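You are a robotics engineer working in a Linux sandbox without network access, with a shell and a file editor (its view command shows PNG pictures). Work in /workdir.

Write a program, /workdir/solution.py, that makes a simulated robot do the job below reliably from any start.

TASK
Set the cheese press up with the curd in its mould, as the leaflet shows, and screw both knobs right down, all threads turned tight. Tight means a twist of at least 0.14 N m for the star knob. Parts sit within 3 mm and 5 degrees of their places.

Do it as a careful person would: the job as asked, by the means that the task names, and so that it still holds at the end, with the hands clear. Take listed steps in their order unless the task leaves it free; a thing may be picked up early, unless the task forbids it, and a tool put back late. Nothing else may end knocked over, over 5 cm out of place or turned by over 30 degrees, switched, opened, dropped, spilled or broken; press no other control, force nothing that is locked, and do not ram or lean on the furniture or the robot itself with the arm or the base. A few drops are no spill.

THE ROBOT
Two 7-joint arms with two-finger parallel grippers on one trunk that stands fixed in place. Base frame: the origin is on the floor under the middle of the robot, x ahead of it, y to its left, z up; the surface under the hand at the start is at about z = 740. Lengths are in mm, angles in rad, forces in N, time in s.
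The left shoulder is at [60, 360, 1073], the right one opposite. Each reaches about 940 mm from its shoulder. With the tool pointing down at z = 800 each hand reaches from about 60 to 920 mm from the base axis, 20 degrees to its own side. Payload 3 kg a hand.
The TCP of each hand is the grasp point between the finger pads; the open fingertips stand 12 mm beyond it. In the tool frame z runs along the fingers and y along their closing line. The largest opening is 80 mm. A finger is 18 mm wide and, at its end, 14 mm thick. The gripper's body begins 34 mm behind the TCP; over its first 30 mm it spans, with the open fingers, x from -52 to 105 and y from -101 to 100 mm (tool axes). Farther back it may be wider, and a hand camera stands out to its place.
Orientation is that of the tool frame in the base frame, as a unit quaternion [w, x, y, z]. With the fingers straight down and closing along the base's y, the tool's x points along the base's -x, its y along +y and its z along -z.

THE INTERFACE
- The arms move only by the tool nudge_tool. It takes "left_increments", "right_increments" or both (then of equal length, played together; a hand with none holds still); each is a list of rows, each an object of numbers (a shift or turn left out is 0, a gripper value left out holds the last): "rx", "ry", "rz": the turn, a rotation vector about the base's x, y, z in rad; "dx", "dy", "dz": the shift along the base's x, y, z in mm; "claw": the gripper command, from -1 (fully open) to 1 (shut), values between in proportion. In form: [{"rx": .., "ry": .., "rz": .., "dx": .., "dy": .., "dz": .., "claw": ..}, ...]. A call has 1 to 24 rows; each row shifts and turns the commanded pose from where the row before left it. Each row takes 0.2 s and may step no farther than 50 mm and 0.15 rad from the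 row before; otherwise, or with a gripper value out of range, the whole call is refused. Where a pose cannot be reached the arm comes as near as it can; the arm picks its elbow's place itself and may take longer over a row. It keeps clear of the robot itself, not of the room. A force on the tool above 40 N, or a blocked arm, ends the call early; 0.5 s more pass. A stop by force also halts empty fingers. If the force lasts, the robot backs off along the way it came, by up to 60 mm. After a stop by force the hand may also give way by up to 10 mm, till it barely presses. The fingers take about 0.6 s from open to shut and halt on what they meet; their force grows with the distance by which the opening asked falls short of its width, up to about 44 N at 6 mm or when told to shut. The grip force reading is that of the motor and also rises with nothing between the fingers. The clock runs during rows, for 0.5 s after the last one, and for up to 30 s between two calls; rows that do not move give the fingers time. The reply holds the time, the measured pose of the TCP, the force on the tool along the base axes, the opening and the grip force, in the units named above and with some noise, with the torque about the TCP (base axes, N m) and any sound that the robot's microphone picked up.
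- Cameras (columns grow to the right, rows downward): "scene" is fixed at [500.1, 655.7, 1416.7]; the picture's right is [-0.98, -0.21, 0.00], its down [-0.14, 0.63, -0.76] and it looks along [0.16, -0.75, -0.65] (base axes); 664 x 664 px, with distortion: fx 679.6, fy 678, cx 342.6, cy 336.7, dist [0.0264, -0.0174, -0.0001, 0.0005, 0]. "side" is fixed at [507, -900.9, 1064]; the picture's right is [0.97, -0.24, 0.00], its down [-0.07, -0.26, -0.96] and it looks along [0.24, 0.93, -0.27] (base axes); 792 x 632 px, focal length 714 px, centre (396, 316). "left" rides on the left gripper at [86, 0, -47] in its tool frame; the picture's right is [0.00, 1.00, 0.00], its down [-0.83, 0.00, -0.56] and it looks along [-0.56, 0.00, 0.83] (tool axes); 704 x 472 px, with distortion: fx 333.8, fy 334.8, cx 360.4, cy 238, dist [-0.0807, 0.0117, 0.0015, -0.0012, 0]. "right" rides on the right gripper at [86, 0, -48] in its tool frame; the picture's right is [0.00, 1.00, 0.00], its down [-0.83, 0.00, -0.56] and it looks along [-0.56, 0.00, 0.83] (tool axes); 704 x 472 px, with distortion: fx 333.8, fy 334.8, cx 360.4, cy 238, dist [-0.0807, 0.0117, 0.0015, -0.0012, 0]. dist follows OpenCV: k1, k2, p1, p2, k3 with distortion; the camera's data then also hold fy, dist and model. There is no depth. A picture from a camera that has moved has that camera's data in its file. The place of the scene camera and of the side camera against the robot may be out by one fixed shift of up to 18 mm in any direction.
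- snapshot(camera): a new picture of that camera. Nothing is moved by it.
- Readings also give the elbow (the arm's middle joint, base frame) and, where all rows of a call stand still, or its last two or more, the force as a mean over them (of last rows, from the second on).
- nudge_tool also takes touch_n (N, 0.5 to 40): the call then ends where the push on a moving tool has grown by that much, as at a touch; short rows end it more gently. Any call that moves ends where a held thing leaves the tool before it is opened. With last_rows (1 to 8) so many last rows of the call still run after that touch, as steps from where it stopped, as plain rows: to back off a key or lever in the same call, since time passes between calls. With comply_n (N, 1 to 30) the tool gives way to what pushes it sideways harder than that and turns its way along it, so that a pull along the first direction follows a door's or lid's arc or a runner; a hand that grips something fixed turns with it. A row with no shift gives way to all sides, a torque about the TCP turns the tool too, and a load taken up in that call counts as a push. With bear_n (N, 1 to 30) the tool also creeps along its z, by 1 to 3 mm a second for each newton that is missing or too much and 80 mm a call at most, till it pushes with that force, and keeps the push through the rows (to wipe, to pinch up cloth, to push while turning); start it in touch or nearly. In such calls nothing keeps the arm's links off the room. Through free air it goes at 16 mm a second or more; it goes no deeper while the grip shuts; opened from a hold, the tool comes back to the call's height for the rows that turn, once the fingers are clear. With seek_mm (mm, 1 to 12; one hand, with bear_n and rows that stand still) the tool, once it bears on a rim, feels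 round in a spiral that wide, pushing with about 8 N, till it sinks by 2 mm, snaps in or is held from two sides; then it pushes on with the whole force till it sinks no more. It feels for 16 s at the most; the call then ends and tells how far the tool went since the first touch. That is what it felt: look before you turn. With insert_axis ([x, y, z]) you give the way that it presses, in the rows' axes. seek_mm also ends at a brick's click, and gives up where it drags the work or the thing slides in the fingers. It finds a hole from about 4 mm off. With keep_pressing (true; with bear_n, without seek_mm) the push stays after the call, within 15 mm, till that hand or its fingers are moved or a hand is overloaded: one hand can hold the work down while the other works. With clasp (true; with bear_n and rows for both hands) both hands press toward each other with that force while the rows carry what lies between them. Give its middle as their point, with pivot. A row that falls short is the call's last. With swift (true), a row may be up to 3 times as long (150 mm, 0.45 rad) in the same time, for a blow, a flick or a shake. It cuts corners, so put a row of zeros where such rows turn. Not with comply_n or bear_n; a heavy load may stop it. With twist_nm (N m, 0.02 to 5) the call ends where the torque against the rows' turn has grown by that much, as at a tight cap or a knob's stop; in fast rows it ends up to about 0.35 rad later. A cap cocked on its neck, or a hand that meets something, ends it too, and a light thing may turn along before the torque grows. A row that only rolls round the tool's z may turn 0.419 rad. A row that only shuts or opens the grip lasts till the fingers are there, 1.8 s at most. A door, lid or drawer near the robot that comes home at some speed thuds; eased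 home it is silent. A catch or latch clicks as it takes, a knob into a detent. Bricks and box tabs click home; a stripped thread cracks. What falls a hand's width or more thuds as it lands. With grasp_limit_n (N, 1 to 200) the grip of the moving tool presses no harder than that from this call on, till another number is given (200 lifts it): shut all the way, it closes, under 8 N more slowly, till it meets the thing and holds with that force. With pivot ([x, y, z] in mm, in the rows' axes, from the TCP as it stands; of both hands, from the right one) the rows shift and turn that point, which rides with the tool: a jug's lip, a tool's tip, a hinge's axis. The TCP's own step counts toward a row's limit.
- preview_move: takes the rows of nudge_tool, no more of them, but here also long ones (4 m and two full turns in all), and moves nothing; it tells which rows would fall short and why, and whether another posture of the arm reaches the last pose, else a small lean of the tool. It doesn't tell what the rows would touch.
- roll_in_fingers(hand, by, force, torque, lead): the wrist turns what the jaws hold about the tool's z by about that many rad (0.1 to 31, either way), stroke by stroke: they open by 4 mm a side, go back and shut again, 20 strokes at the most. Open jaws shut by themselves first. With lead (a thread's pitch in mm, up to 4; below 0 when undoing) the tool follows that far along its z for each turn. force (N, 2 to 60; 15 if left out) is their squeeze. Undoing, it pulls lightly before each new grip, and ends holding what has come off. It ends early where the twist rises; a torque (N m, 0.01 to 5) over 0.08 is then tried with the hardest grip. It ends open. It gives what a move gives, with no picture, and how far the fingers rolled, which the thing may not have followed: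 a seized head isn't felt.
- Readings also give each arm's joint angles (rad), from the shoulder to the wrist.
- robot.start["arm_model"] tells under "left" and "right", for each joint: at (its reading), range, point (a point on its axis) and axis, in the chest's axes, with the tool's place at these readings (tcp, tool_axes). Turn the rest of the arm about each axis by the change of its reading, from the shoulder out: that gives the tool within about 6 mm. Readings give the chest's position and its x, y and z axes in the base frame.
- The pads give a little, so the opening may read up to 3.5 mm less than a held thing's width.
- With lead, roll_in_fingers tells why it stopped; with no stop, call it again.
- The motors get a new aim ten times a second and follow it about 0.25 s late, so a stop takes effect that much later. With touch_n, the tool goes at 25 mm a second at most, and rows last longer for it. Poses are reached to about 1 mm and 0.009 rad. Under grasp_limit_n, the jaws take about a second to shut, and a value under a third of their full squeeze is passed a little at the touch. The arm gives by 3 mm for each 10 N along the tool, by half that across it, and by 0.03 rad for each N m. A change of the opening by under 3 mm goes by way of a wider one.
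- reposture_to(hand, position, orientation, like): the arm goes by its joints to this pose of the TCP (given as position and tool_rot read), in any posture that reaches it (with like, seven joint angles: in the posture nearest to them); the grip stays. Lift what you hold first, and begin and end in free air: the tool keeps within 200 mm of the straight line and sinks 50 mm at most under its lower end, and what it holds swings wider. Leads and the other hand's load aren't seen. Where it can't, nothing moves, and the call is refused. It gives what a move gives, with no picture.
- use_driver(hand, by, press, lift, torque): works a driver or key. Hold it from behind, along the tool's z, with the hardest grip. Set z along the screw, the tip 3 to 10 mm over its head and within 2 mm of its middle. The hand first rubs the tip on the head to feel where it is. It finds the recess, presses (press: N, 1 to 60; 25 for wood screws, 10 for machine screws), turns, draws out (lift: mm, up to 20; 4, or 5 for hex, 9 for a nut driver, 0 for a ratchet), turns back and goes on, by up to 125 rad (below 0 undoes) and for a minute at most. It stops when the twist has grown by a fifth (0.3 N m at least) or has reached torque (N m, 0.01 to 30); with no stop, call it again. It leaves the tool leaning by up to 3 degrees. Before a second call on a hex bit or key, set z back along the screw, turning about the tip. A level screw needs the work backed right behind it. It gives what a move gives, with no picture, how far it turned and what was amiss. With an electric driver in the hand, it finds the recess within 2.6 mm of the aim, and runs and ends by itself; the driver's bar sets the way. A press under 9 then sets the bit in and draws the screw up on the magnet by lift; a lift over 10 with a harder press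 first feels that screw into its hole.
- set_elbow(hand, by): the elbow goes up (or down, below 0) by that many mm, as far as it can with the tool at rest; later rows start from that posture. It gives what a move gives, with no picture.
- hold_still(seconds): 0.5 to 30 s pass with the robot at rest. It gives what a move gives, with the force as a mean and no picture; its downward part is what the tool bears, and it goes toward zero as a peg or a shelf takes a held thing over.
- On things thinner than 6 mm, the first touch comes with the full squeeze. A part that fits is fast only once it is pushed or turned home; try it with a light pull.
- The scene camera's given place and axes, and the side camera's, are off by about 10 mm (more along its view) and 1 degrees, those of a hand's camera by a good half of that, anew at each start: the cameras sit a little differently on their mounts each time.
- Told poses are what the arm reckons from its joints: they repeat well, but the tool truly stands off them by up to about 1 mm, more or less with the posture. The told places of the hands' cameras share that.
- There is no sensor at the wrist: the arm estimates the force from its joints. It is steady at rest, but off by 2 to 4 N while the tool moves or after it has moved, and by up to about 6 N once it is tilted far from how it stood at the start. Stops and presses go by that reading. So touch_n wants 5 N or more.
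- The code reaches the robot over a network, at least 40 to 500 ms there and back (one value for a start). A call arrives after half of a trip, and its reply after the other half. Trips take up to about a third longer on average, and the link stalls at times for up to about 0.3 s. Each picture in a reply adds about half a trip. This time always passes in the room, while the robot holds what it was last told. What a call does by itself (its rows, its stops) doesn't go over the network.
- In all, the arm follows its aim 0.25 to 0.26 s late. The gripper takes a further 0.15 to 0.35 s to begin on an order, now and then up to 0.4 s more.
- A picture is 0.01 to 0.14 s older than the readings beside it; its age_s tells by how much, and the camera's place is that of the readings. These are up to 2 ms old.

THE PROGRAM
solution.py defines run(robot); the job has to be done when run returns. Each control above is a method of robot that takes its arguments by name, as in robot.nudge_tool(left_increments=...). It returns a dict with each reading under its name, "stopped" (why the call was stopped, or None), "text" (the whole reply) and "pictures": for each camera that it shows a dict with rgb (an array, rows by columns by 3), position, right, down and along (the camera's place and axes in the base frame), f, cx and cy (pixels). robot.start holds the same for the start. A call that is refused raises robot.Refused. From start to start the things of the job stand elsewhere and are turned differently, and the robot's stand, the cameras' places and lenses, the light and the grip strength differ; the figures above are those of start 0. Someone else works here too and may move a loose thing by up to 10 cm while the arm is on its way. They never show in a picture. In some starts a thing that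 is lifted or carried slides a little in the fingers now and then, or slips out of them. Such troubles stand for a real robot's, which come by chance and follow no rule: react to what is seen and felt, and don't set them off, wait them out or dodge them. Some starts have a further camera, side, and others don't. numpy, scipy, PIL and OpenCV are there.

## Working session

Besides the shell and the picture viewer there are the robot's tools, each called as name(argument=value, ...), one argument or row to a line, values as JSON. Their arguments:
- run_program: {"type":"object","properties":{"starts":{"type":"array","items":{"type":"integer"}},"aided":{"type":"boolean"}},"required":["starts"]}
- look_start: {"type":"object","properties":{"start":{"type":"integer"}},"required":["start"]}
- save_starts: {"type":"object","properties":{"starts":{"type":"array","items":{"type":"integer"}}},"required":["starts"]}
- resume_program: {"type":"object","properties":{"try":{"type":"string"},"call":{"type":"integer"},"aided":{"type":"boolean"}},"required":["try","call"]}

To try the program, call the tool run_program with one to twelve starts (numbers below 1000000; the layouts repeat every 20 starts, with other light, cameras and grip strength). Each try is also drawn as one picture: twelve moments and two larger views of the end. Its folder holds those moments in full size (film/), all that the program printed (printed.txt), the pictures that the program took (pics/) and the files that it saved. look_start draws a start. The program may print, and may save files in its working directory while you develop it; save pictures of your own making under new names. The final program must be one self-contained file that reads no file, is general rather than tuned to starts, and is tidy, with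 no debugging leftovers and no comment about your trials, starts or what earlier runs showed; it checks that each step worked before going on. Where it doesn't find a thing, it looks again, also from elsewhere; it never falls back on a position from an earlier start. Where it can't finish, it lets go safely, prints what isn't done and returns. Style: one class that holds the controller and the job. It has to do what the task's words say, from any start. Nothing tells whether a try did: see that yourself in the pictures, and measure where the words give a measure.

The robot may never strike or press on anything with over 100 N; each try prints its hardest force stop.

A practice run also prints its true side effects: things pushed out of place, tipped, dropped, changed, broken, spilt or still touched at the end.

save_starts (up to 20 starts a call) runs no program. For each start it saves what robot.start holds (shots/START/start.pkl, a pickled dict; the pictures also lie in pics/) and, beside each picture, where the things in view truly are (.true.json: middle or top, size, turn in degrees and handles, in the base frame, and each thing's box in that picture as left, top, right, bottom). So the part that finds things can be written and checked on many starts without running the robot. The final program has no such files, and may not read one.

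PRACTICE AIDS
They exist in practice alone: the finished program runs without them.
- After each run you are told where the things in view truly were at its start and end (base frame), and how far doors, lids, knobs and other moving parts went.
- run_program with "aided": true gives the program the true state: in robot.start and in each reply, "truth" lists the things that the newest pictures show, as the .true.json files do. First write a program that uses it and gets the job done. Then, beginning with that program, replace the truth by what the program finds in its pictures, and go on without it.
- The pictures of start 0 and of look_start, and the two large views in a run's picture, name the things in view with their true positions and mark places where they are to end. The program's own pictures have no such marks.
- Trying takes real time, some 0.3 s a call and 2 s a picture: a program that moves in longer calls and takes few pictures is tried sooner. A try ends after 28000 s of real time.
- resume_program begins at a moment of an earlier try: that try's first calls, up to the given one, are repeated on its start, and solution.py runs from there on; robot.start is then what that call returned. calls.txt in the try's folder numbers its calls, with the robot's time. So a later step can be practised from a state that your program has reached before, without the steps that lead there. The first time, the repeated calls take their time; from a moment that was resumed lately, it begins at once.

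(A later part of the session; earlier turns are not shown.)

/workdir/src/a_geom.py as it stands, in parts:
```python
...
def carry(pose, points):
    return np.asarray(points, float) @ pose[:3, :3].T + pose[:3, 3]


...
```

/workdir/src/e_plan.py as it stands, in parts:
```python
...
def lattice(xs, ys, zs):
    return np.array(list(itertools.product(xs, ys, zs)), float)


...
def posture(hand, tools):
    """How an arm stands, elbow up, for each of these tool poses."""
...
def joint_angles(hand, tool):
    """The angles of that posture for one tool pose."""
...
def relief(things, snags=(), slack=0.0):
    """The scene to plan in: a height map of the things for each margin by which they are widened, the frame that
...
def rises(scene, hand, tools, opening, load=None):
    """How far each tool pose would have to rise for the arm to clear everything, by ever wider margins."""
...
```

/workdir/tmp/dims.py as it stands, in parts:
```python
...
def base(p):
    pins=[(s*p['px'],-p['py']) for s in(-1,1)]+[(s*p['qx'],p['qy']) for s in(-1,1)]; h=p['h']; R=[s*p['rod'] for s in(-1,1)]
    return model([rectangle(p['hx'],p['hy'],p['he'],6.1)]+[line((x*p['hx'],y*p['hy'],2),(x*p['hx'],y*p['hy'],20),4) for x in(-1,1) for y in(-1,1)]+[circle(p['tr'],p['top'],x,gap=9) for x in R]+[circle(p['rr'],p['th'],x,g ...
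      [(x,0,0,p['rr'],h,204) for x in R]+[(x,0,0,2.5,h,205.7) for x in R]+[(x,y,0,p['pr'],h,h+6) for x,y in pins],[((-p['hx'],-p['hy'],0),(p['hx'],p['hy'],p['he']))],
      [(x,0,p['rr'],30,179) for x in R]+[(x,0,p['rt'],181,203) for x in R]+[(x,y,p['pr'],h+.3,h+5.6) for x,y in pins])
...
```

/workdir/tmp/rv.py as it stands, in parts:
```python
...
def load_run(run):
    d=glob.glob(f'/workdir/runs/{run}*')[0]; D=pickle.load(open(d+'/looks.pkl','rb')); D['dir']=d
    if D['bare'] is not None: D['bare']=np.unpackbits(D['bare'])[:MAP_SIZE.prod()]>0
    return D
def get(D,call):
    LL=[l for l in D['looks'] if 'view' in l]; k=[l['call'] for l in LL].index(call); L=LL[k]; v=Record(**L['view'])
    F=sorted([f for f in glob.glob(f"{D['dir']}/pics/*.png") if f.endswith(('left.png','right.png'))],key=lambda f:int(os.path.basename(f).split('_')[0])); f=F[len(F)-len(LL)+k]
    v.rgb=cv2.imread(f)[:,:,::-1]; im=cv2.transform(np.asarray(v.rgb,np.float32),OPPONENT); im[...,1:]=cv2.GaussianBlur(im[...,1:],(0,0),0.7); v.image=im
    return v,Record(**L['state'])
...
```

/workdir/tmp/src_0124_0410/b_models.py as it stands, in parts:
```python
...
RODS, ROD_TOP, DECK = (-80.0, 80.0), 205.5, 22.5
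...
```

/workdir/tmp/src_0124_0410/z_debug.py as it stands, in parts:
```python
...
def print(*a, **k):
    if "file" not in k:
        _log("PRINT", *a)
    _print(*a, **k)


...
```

View /workdir/tmp/m1.png

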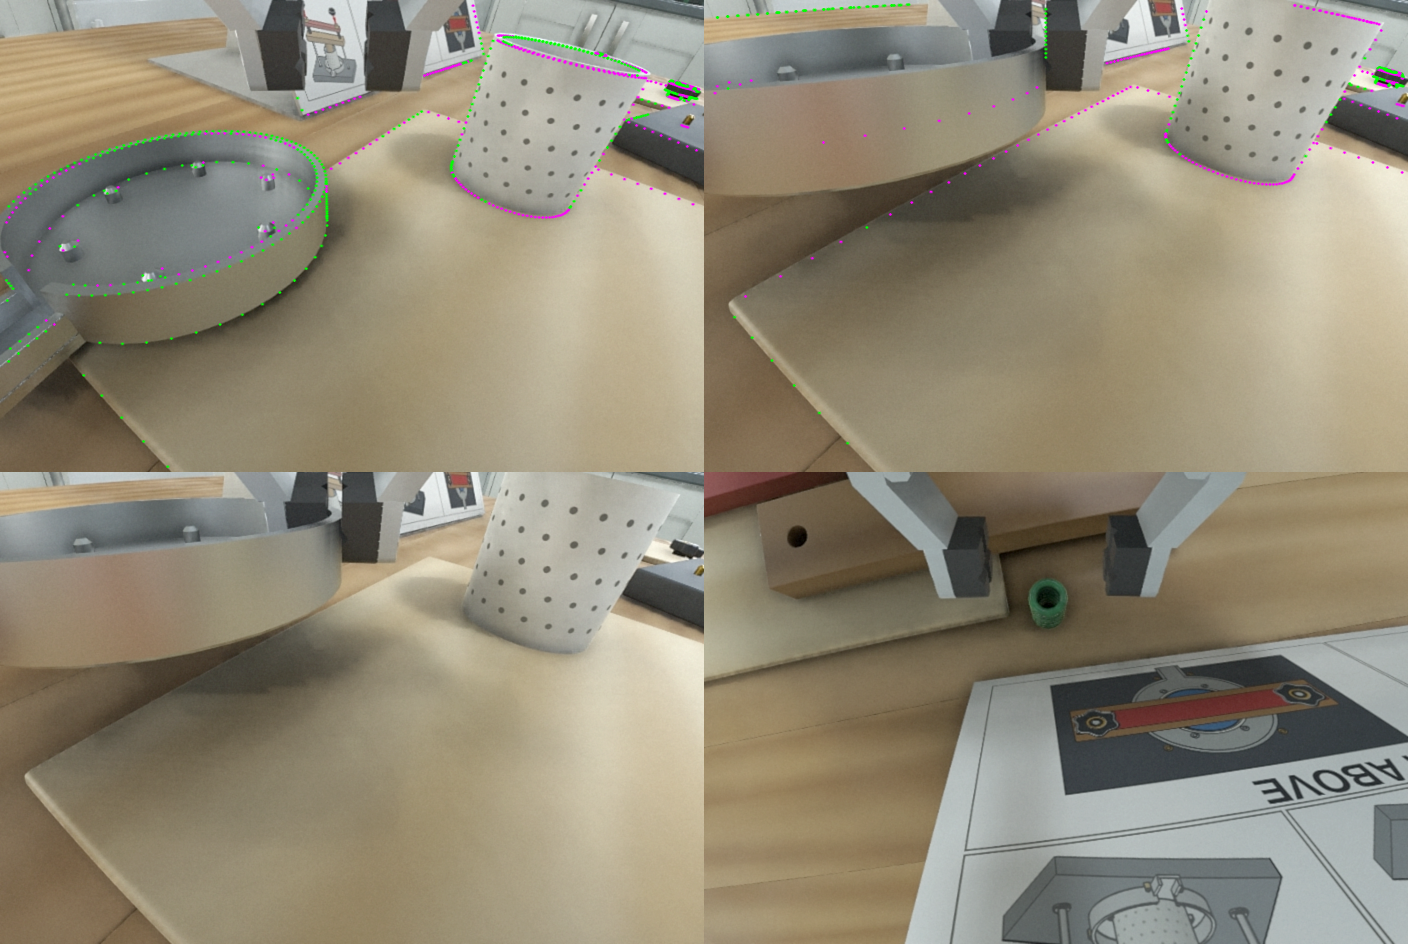

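```bash
cd /workdir && export OMP_NUM_THREADS=1 && sed -n '44,52p' runs/023_start209/calls.txt | cut -c1-300; ls runs/023_start209/film; cat > tmp/s1.py <<'E'
from rv import *
D=load_run('023_start209'); v,S=get(D,47)
tool=v.tool.copy(); tool[:3,3]=[880.9,-181.46,769.81]
a=posture('right',tool[None]); print(tool, a.wrist, a.forearm, a.inner, a.ahead, joint_angles('right',tool))
print('rods',carry(S.base.pose,lattice(RODS,[0],[ROD_TOP])))
for t in S.things:
    r=rises(relief([t]),'right',tool[None],35.6)[:,0]
    if r[3]>-30 and t.kind!='spring': print(t.kind,r)
E
python3 tmp/s1.py
```

```text
44 101.5 s snapshot
45 104.1 s nudge_tool
46 105.4 s hold_still
47 106.0 s snapshot
48 109.0 s nudge_tool
49 111.6 s nudge_tool
50 112.6 s nudge_tool
51 113.6 s nudge_tool
52 117.8 s nudge_tool
00_0s.png
01_13s.png
02_24s.png
03_43s.png
04_54s.png
05_92s.png
06_105s.png
07_118s.png
08_138s.png
09_170s.png
10_192s.png
11_212s.png
[[   0.799   -0.179    0.575  880.9  ]
 [  -0.141   -0.984   -0.11  -181.46 ]
 [   0.585    0.006   -0.811  769.81 ]
 [   0.       0.       0.       1.   ]] [[ 712.895 -227.255  912.183]] [[ 0.731  0.149 -0.666]] [[-0.599  0.619 -0.508]] [[0.557 0.778 0.29 ]] [0.20058285296140066, 1.213073808514924, 0.0, 1.0871798761216591, -0.7589248932867304, 0.335945727280399, -2.100036316477337]
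rods [[ 673.398   16.016  946.646]
 [ 718.729 -137.428  946.318]]
base [-14.734 102.515 113.984 134.606]
square board [-14.734 -14.734 -14.734 -14.734]
peg board [-8.306 -8.303 -8.298 -8.282]
leaflet [-14.734 -14.734 -14.734 -14.734]
tray [-14.734 -14.734 -14.734 -14.734]
mould [-14.734 -14.734 -14.734 -14.734]
curd [-14.734 -14.734 -14.734 -14.734]
follower [-14.734 -14.734 -14.734 -14.734]
pusher [-14.734 -14.734 -14.734 -14.734]
oak bar [-1.499 -1.487 -1.476 -1.461]
red bar [-14.734 -14.734 -14.734 -14.734]
collar [-14.734 -14.734 -14.734 -14.734]
collar [-14.734 -14.734 -14.734 -14.734]
knob [-14.734 -14.734 -14.734 -14.734]
knob [-14.734 -14.734 -14.734 -14.734]
```

```bash
cd /workdir && export OMP_NUM_THREADS=1 && grep -n "DROP\|==\|PRINT\|  ! \|let go\|plan_\|confirm\|short" runs/023_start216/log.txt | cut -d: -f2- | cut -c1-200 | sed -n '6,60p'
```

```text
[60]     let go [-323.5   53.2   10.2] h141.9 t0.2 F [-0.9, 0.6, 1.8]
[62] == ('tray', 0) held=False t=126.2 cpu=56
[62]     plan_move tray left cost 6.9 lean -0 open 17 spot None
[78] == ('tray', 0) held=True t=153.0 cpu=60
[93]     let go [-0.  -0.4 24.1] h-0.3 t0.3 F [-1.1, 0.2, 0.4]
[97] == ('mould', 0) held=False t=197.0 cpu=70
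[97]     plan_move mould left cost 5.7 lean -0 open 80 spot [570. -80. 740.] h0.0 t0.0
[111] == ('mould', 0) held=True t=222.5 cpu=73
[119]     let go [   4.3 -214.7   -0.9] h92.5 t0.2 F [-1.2, 0.4, 1.2]
[121] == ('mould', 0) held=False t=243.6 cpu=75
[121]     plan_move mould right cost 1.7 lean -0 open 80 spot None
[139] == ('mould', 0) held=True t=276.8 cpu=76
[152]     let go [-0.   0.1 27.7] h170.1 t0.1 F [1.3, 0.3, -0.5]
[156] == ('curd', 0) held=False t=305.7 cpu=80
[156]     plan_move curd left cost 7.6 lean -12 open 74 spot None
[174] == ('curd', 0) held=True t=342.3 cpu=82
[177]   ! nudge_tool None ['heard: thud'] [780.8, -32.6, 970.2] F [-0.6, 0.4, 0.7] w 79.6
[178]   ! nudge_tool None ['heard: thud'] [781.3, -40.3, 956.4] F [-2.4, 0.5, 1.0] w 79.6
[178] DROP curd 22 26 [781.3, -40.3, 956.4] rel [ -6.8   0.9 177.7] h70.2 t0.3
[178] PRINT Setback: the left arm was stopped: drop
[178] == ('curd', 0) held=True t=352.7 cpu=82
[179]     let go [ -6.9   0.9 177.8] h70.2 t0.3 F [-1.7, 1.1, 1.8]
[186] PRINT Setback: the curd is not down on its seat
[186] == ('curd', 0) held=False t=364.5 cpu=87
[186]     plan_move curd right cost 6.9 lean -6 open 74 spot None
[196] == ('curd', 0) held=False t=393.0 cpu=88
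[196]     plan_move curd right cost 6.0 lean -0 open 74 spot None
[205] PRINT Setback: the curd is not where it was
[205] == ('curd', 0) held=False t=404.3 cpu=89
[250]     confirm curd [526.4 114.4 767.9] h60.9 t90.0 0.72 0.56
[250] == ('curd', 0) held=False t=488.8 cpu=111
[250]     plan_righting curd [526.4 114.4 767.9] h60.9 t90.0 cost 7.3 left lean -32 spot [710.  140.  747.7] h0.0 t0.0 stance [-2.3 -4.1  4.7] h60.8 t11.2
[265] == ('curd', 0) held=True t=533.9 cpu=124
[273]     let go [-198.9  -42.9   11.6] h-37.5 t11.3 F [0.0, 0.3, 1.4]
[276] == ('curd', 0) held=False t=558.0 cpu=125
[301]     confirm curd [710.4 144.3 749. ] h-0.0 t0.1 0.66 0.43
[301] == ('curd', 0) held=False t=600.2 cpu=137
[301]     plan_move curd right cost 7.5 lean -12 open 74 spot None
[319] == ('curd', 0) held=True t=646.5 cpu=139
[334]     let go [ 1.1  0.2 70.6] h80.3 t0.2 F [0.7, -0.3, -1.3]
[341] PRINT Not done: fit the follower, fit the pusher, fit the oak bar, fit the spring, fit the spring, fit the red bar, fit the collar, fit the collar, fit the knob, fit the knob, screw a knob down,
```

View /workdir/runs/023_start216/film.png

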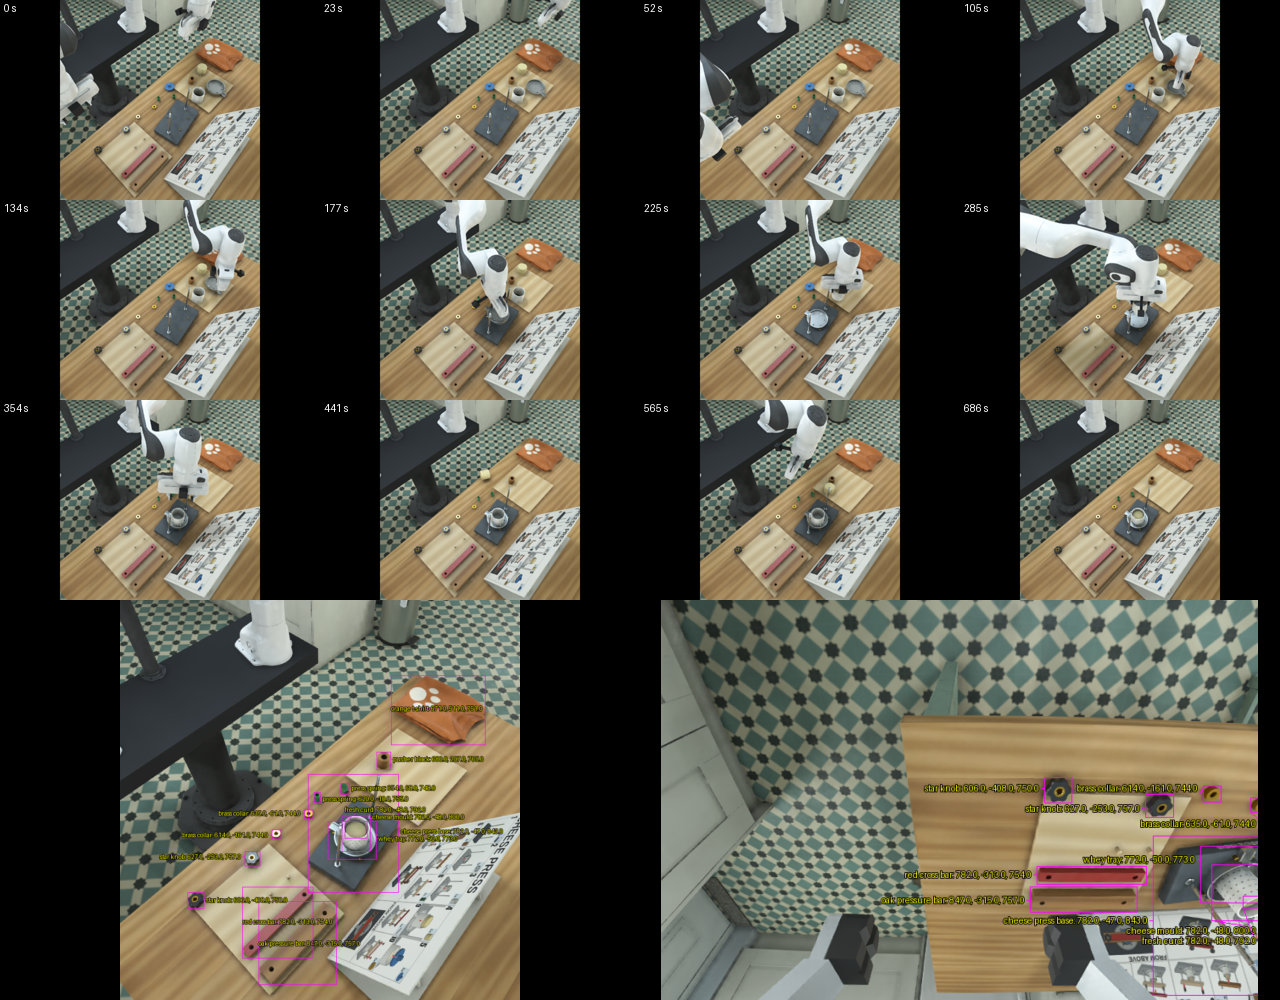

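```bash
cd /workdir && for s in 200 203 206; do echo "=== $s"; n=$(grep -n DROP runs/023_start$s/log.txt | tail -1 | cut -d: -f1); tail -n +$n runs/023_start$s/log.txt | grep "DROP\|==\|PRINT\|  ! \|let go\|plan_\|confirm\|detect_any\|shut" | cut -c1-210 | head -42; done
```

```text
=== 200
[671] DROP red bar 18 22 [680.0, -4.4, 990.0] rel [-20.   27.5 235.5] h-175.7 t0.2
[671] PRINT Setback: the right arm was stopped: drop
[671] == ('red bar', 0) held=True t=1189.2 cpu=223
[672]     let go [-20.   28.  235.5] h-175.5 t0.3 F [1.6, 1.7, -0.7]
[673] PRINT Setback: the red bar is not where it was
[673] == ('red bar', 0) held=False t=1191.6 cpu=223
[690]     detect_anyhow red bar n4 [761.5 -75.8 760.5] h36.3 t36.1 0.50 0.42; [785.5 -58.1 760.5] h36.2 t35.7 0.42 0.41
[709]     detect_anyhow red bar n8 [762.  -76.  761.6] h36.1 t37.8 0.46 0.40; [742.9 -99.  740.1] h36.2 t0.1 0.30 0.29
[720]     detect_anyhow red bar n2 [764.  -77.4 753.5] h36.5 t21.7 0.48 0.31; [749.1 -99.5 732.6] h36.3 t10.6 0.43 0.32
[720]     confirm red bar [764.  -77.4 753.5] h36.5 t21.7 0.48 0.31
[720] == ('red bar', 0) held=False t=1299.6 cpu=281
[720]     plan_move red bar left cost inf lean -24 open 54 spot None
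[720]     plan_drag right [-50. -50.]
[726] == ('red bar', 0) held=False t=1328.1 cpu=285
[726]     plan_move red bar left cost inf lean -24 open 54 spot None
[726]     plan_drag None
[726]     plan_tow left -80.0 cost 0.0 [-56.04  41.17   0.  ][  0.    0.  -24.7]
[737]     shut w 7.4 g 36.1
[743] == ('red bar', 0) held=False t=1375.6 cpu=298
[743]     plan_move red bar right cost 4.3 lean -6 open 54 spot None
[753] PRINT Setback: the red bar is not where it was
[753] == ('red bar', 0) held=False t=1398.1 cpu=298
[770]     detect_anyhow red bar n4 [770.  -85.8 740.5] h36.0 t0.2 0.29 0.26; [794.7 -67.8 740.8] h36.3 t0.1 0.24 0.27
[790]     detect_anyhow red bar n8 [769.4 -85.3 738.6] h36.0 t0.2 0.32 0.25; [788.5 -78.  740.3] h35.7 t0.2 0.29 0.25
[801] PRINT Setback: the red bar is not where it was
[801] == ('red bar', 0) held=False t=1510.3 cpu=342
[817]     detect_anyhow red bar n4 [768.3 -84.  740.5] h36.3 t0.3 0.39 0.29; [792.2 -66.5 740.4] h36.3 t0.3 0.31 0.29
[836]     detect_anyhow red bar n8 [768.4 -84.1 740.8] h36.3 t0.3 0.40 0.27; [751.5 -96.5 740.9] h36.3 t0.2 0.36 0.25
[847]     detect_anyhow red bar n2 [769.4 -86.5 740.4] h36.2 t0.1 0.32 0.27; [751.1 -99.9 740.4] h36.2 t0.1 0.31 0.25
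[847]     confirm red bar [769.4 -86.5 740.4] h36.2 t0.1 0.32 0.27
[855]     detect_anyhow red bar n2 [770.7 -85.7 740.1] h36.2 t0.2 0.34 0.27; [793.5 -69.1 740. ] h36.2 t0.1 0.30 0.26
[855]     confirm red bar [770.7 -85.7 740.1] h36.2 t0.2 0.34 0.27
[863] PRINT Setback: the red bar is not where it was
[863] == ('red bar', 0) held=False t=1679.3 cpu=423
[879]     detect_anyhow red bar n4 [770.9 -86.3 740.1] h36.4 t0.4 0.37 0.25; [792.1 -70.4 739.7] h36.5 t0.3 0.30 0.24
[897]     detect_anyhow red bar n8 [770.  -86.4 740.4] h35.9 t0.3 0.36 0.27; [ 751.1 -100.   739.9] h36.0 t0.2 0.30 0.25
[908]     detect_anyhow red bar n2 [771.1 -84.7 739.5] h36.2 t0.1 0.29 0.26; [788.8 -71.8 739.4] h36.2 t0.1 0.27 0.26
[908]     confirm red bar [768.9 -86.3 739.5] h36.2 t0.1 0.30 0.26
[916] PRINT Setback: the red bar is not where it was
[916] == ('red bar', 0) held=False t=1812.0 cpu=482
[932]     detect_anyhow red bar n4 [770.3 -85.6 740.6] h36.1 t0.1 0.29 0.27; [791.6 -69.9 740.8] h36.0 t0.1 0.25 0.28
[952]     detect_anyhow red bar n8 [769.9 -85.1 738.3] h36.0 t0.1 0.33 0.25; [791.7 -69.2 738.2] h35.9 t0.2 0.29 0.25
=== 203
[773] DROP knob 5 30 [610.7, -57.5, 823.5] rel [ -40.3 -162.5   82.8] h-137.0 t150.5
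[773] PRINT Setback: the right arm was stopped: drop
[773] == ('knob', 80.0) held=True t=1472.2 cpu=282
[774]     let go [ -40.4 -162.5   83.3] h-137.0 t150.6 F [-0.8, 0.4, 0.4]
[775] PRINT Setback: the knob is not where it was
[775] == ('knob', 80.0) held=False t=1474.9 cpu=282
[792]     detect_anyhow knob n4 [624.3 -63.1 758.4] h-163.1 t179.9 0.69 0.47; [ 715.3 -122.9  779.5] h-78.9 t97.1 0.49 0.44; [715.2 -80.8 778.1] h-77.8 t97.2 0.46 0.48; [ 821.2 -199.9  763.8] h-40.4 t0.1 0.18 0
[800]     detect_anyhow knob n2 [624.5 -63.1 759.6] h-162.8 t179.8 0.67 0.38; [894.  -29.1 771.4] h124.4 t43.7 0.37 0.43; [ 761.6 -161.2  780.5] h32.6 t90.0 0.32 0.77; [ 708.3 -127.   781.6] h151.9 t179.9 0.29 
[800]     confirm knob [624.5 -63.1 759.6] h-162.8 t179.8 0.67 0.38
[800] == ('knob', 80.0) held=False t=1545.6 cpu=336
[800]     plan_righting knob [624.5 -63.1 759.6] h-162.8 t179.8 cost 23.8 left lean -24 spot [630. -60. 740.] h0.0 t0.0 stance [ 8.6  2.7 21.9] h-162.8 t106.0
[815]     shut w 34.2 g 32.7
[818] == ('knob', 80.0) held=True t=1611.6 cpu=372
[826]     let go [ -33.2 -146.7   20.3] h145.7 t106.1 F [-2.0, 0.4, 2.4]
[829] == ('knob', 80.0) held=False t=1636.1 cpu=373
[847]     detect_anyhow knob n4 [ 774.8 -181.4  780.8] h77.7 t95.9 0.72 0.46; [ 767.5 -156.5  779. ] h91.6 t86.0 0.50 0.69; [812.2 -15.5 768.5] h48.8 t59.8 0.47 0.75; [710.5 -72.  779.9] h168.3 t179.9 0.37 0.48
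[857]     detect_anyhow knob n2 [625.6 -75.2 757.5] h138.4 t92.2 0.53 0.23; [618.2 -50.1 758.9] h171.3 t180.0 0.37 0.19; [917.8 -50.5 781.6] h-129.2 t89.8 0.36 0.65; [ 714.5 -120.8  780.5] h-170.8 t180.0 0.31 0
[857]     confirm knob [ 771.6 -174.7  780.1] h71.4 t94.9 0.27 0.81
[873]     detect_anyhow knob n8 [718.7 -71.3 777.1] h-71.0 t101.1 0.54 0.68; [ 740.1 -699.1  758.4] h143.3 t94.2 0.53 0.43; [ 712.6 -123.8  762.6] h1.0 t0.1 0.29 0.53; [775.8 -32.  760.6] h-7.6 t0.1 0.25 0.81
[882]     detect_anyhow knob n2 [621.4 -71.5 759.3] h-110.5 t90.1 0.66 0.25; [716.6 -74.5 779.6] h-168.4 t180.0 0.30 0.81; [ 717.  -117.2  762.7] h-21.2 t0.0 0.27 0.67; [777.2  -8.7 783.1] h105.8 t91.3 0.24 0.8
[882]     confirm knob [720.4 -70.5 777.5] h-82.2 t94.9 0.44 0.80
[892]     detect_anyhow knob n2 [ 612.2 -675.6  754. ] h57.1 t93.2 0.51 0.30; [ 648.8 -692.3  754.8] h-139.5 t87.5 0.41 0.25; [ 578.  -688.7  759.6] h-165.1 t179.8 0.32 0.28; [ 934.6 -679.7  740.7] h7.8 t0.1 0.
[892]     confirm knob [ 743.4 -708.   758.5] h143.4 t94.6 0.38 0.36
[892] == ('knob', 80.0) held=False t=1843.4 cpu=521
[892]     plan_righting knob [720.4 -70.5 777.5] h-82.2 t94.9 cost inf 
[892]     plan_tow right 80.0 cost 0.1 [ 17.53 -30.73   0.  ][0.  0.  6.4]
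[900]     shut w 7.5 g 32.8
[905] == ('knob', 80.0) held=False t=1897.8 cpu=540
[905]     plan_righting knob [720.4 -70.5 777.5] h-82.2 t94.9 cost 9.7 left lean -32 spot [ 650. -100.  740.] h0.0 t0.0 stance [3.2 0.  2.9] h-128.3 t19.6
[914] PRINT Setback: the knob is not where it was
[914] == ('knob', 80.0) held=False t=1935.6 cpu=556
[931]     detect_anyhow knob n4 [620.8 -70.5 758.4] h30.9 t89.9 0.73 0.30; [ 714.8 -117.9  771.7] h20.5 t48.0 0.45 0.48; [ 845.2 -190.   768.6] h-31.7 t50.3 0.44 0.73
[943]     detect_anyhow knob n2 [914.2 -20.5 781.6] h-164.3 t86.1 0.43 0.44; [912.7 -40.8 780.6] h-146.2 t179.9 0.32 0.61; [758.4 -61.3 779.4] h109.7 t88.7 0.31 0.83; [ 727.7 -212.6  780.1] h-155.5 t180.0 0.26 
[943]     confirm knob [621.8 -71.2 757.9] h147.4 t90.4 0.64 0.18
[946] PRINT Not done: fit the knob, screw a knob down
=== 206
[846] DROP knob 10 15 [615.4, -144.7, 992.1] rel [ 71.9  13.2 232.7] h63.7 t3.2
[846] PRINT Setback: the right arm was stopped: drop
[846] == ('knob', 80.0) held=True t=1501.5 cpu=281
[847]     let go [ 71.7  13.2 232.4] h63.7 t3.2 F [0.7, 1.6, 0.3]
[848] PRINT Setback: the knob is not where it was
[848] == ('knob', 80.0) held=False t=1504.0 cpu=281
[865]     detect_anyhow knob n4 [ 630.6 -177.2  760.4] h-16.0 t0.0 0.58 0.66; [924.2 -72.8 782.8] h156.1 t179.9 0.36 0.50; [ 619.9 -198.9  777.2] h-52.4 t90.0 0.32 0.56; [ 656.4 -176.1  778.1] h-136.2 t96.3 0.3
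[873]     detect_anyhow knob n2 [ 629.6 -177.   761.3] h-15.1 t0.0 0.48 0.71; [ 621.4 -185.7  778.8] h45.1 t93.3 0.44 0.59; [ 609.9 -175.7  781.3] h-47.2 t98.7 0.38 0.78; [617.4  71.2 747.6] h0.0 t45.0 0.00 0.0
[873]     confirm knob [ 629.7 -177.   761.3] h-15.1 t0.0 0.48 0.71
[892]     detect_anyhow knob n8 [ 630.6 -177.2  759.3] h-16.6 t0.2 0.56 0.55; [615.2 664.9 758.7] h-32.5 t96.9 0.52 0.24; [644.3 665.1 758.9] h63.8 t101.3 0.51 0.26; [ 927.6 -179.9  769.5] h-138.5 t46.4 0.29 0.
[902]     detect_anyhow knob n2 [ 629.6 -177.1  761.9] h-15.0 t0.0 0.48 0.73; [ 610.  -176.1  781.3] h-50.5 t93.4 0.41 0.67; [ 619.3 -195.8  761.2] h1.1 t0.0 0.23 0.57; [ 597.1 -160.3  780.8] h-179.0 t180.0 0.2
[902]     confirm knob [ 629.6 -177.1  761.9] h-15.0 t0.0 0.48 0.73
[913]     detect_anyhow knob n2 [868.3 607.8 758.1] h-102.4 t90.1 0.53 0.26; [869.3 638.6 742.9] h-17.5 t21.1 0.45 0.39; [850.8 612.8 746.5] h-26.1 t54.7 0.43 0.17; [807.8 649.3 749. ] h26.9 t43.7 0.42 0.29; [8
[913]     confirm knob [610.2 664.6 757.4] h-137.3 t90.0 0.23 0.19
[921]     detect_anyhow knob n2 [526.7 610.1 758.6] h167.8 t99.9 0.52 0.30; [888.7 607.9 757.9] h-102.8 t90.0 0.52 0.26; [894.6 638.5 740.6] h-18.5 t15.4 0.42 0.38; [851.4 650.7 759.3] h-165.8 t179.9 0.38 0.27;
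[921]     confirm knob [641.2 665.  757.8] h52.1 t94.1 0.38 0.23
[921] == ('knob', 80.0) held=False t=1754.8 cpu=488
[921]     plan_move knob left cost inf lean -24 open 54 spot None
[921]     plan_tow None
[921]     plan_clearing None
[921] PRINT Setback: the knob is not where it was
[921] == ('knob', 80.0) held=False t=1754.8 cpu=503
[938]     detect_anyhow knob n4 [ 627.3 -127.1  785.1] h-48.5 t91.6 0.40 0.71; [622.6 -62.2 776.8] h-134.6 t95.0 0.39 0.55; [724.3 -60.9 761.6] h-42.9 t0.0 0.24 0.82
[957]     detect_anyhow knob n8 [ 629.8 -180.8  763.3] h-15.9 t0.2 0.45 0.67; [ 927.7 -180.2  780.9] h-165.2 t92.6 0.37 0.58; [ 923.5 -199.9  770. ] h-176.7 t45.0 0.35 0.36; [921.7 -69.3 781.1] h147.9 t179.9 0.
[965]     detect_anyhow knob n2 [ 629.5 -177.1  761.8] h-15.5 t0.0 0.50 0.74; [ 606.3 -188.   768.5] h82.7 t44.6 0.27 0.79; [ 599.8 -164.9  781.3] h178.1 t180.0 0.18 0.67; [638.2  83.1 748.3] h-160.0 t45.0 0.00
[965]     confirm knob [ 629.5 -177.1  761.8] h-15.5 t0.0 0.50 0.74
[973]     detect_anyhow knob n2 [ 675.2 -113.6  780.8] h-10.1 t88.7 0.39 0.52; [920.4 -66.7 771.3] h-39.1 t42.7 0.30 0.38; [ 687.9 -165.2  780.2] h151.2 t179.9 0.26 0.77; [ 773.9 -110.7  774.6] h129.5 t92.5 0.2
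[973]     confirm knob [ 925.7 -175.6  779.3] h180.0 t89.8 0.41 0.47
[981]     detect_anyhow knob n2 [ 659.7 -123.3  780.5] h-167.3 t180.0 0.58 0.60; [ 670.8 -170.1  768.4] h115.8 t47.1 0.33 0.65; [ 711.  -165.5  758.7] h-149.6 t88.5 0.28 0.69; [ 689.9 -137.5  769.8] h-177.1 t45
[981]     confirm knob [ 925.4 -203.4  770.8] h-119.6 t43.7 0.29 0.38
[981] == ('knob', 80.0) held=False t=1972.0 cpu=650
[981]     plan_move knob left cost inf lean -24 open 54 spot None
[981]     plan_tow None
[981]     plan_clearing None
[981] PRINT Setback: the knob is not where it was
[981] == ('knob', 80.0) held=False t=1972.0 cpu=663
[997]     detect_anyhow knob n4 [ 630.2 -177.7  759.3] h-14.6 t0.2 0.54 0.67; [917.5 -76.9 763.6] h-31.5 t0.0 0.36 0.42; [ 626.4 -136.   782.1] h-96.5 t94.1 0.29 0.84; [660.2 -36.6 780.5] h171.1 t180.0 0.27 0.6
[1005]     detect_anyhow knob n2 [ 629.9 -177.2  761.4] h-15.1 t0.0 0.49 0.68; [ 622.5 -185.3  780.4] h44.2 t93.3 0.46 0.54; [ 604.6 -180.9  780.3] h37.8 t91.5 0.22 0.70; [ 597.5 -161.2  782.4] h-179.1 t179.9 0
[1005]     confirm knob [ 629.9 -177.2  761.3] h-15.1 t0.0 0.49 0.68
[1024]     detect_anyhow knob n8 [ 623.6 -141.8  780. ] h-0.9 t90.2 0.38 0.73; [ 918.2 -234.9  763.5] h-29.4 t0.1 0.34 0.57; [656.4 -29.7 779.7] h172.6 t179.9 0.33 0.54; [919.3 -65.  772.3] h-38.2 t48.1 0.32 0.
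[1034]     detect_anyhow knob n2 [913.7 -59.8 770.1] h-63.9 t45.1 0.39 0.39; [ 608.4 -175.8  782.2] h-47.7 t95.0 0.38 0.70; [ 589.2 -146.1  779.7] h-48.1 t94.9 0.36 0.60; [ 618.3 -188.3  778.8] h155.5 t180.0 0.
[1034]     confirm knob [ 608.4 -175.8  782.2] h-47.7 t95.0 0.38 0.70
```

```bash
cd /workdir && wc -l src/*.py && cat build.sh
```

```text
    79 src/a_geom.py
   163 src/b_models.py
   217 src/c_vision.py
   422 src/d_detect.py
   594 src/e_plan.py
   601 src/f_job.py
   137 src/z_debug.py
  2213 total
#!/bin/bash
# build.sh [final | extra files...]
cd /workdir
if [ "$1" = final ]; then cat src/[a-y]_*.py > solution.py; else cat src/[a-z]_*.py "$@" > solution.py; fi
python3 -c "import ast;ast.parse(open('solution.py').read())" && wc -l solution.py
```

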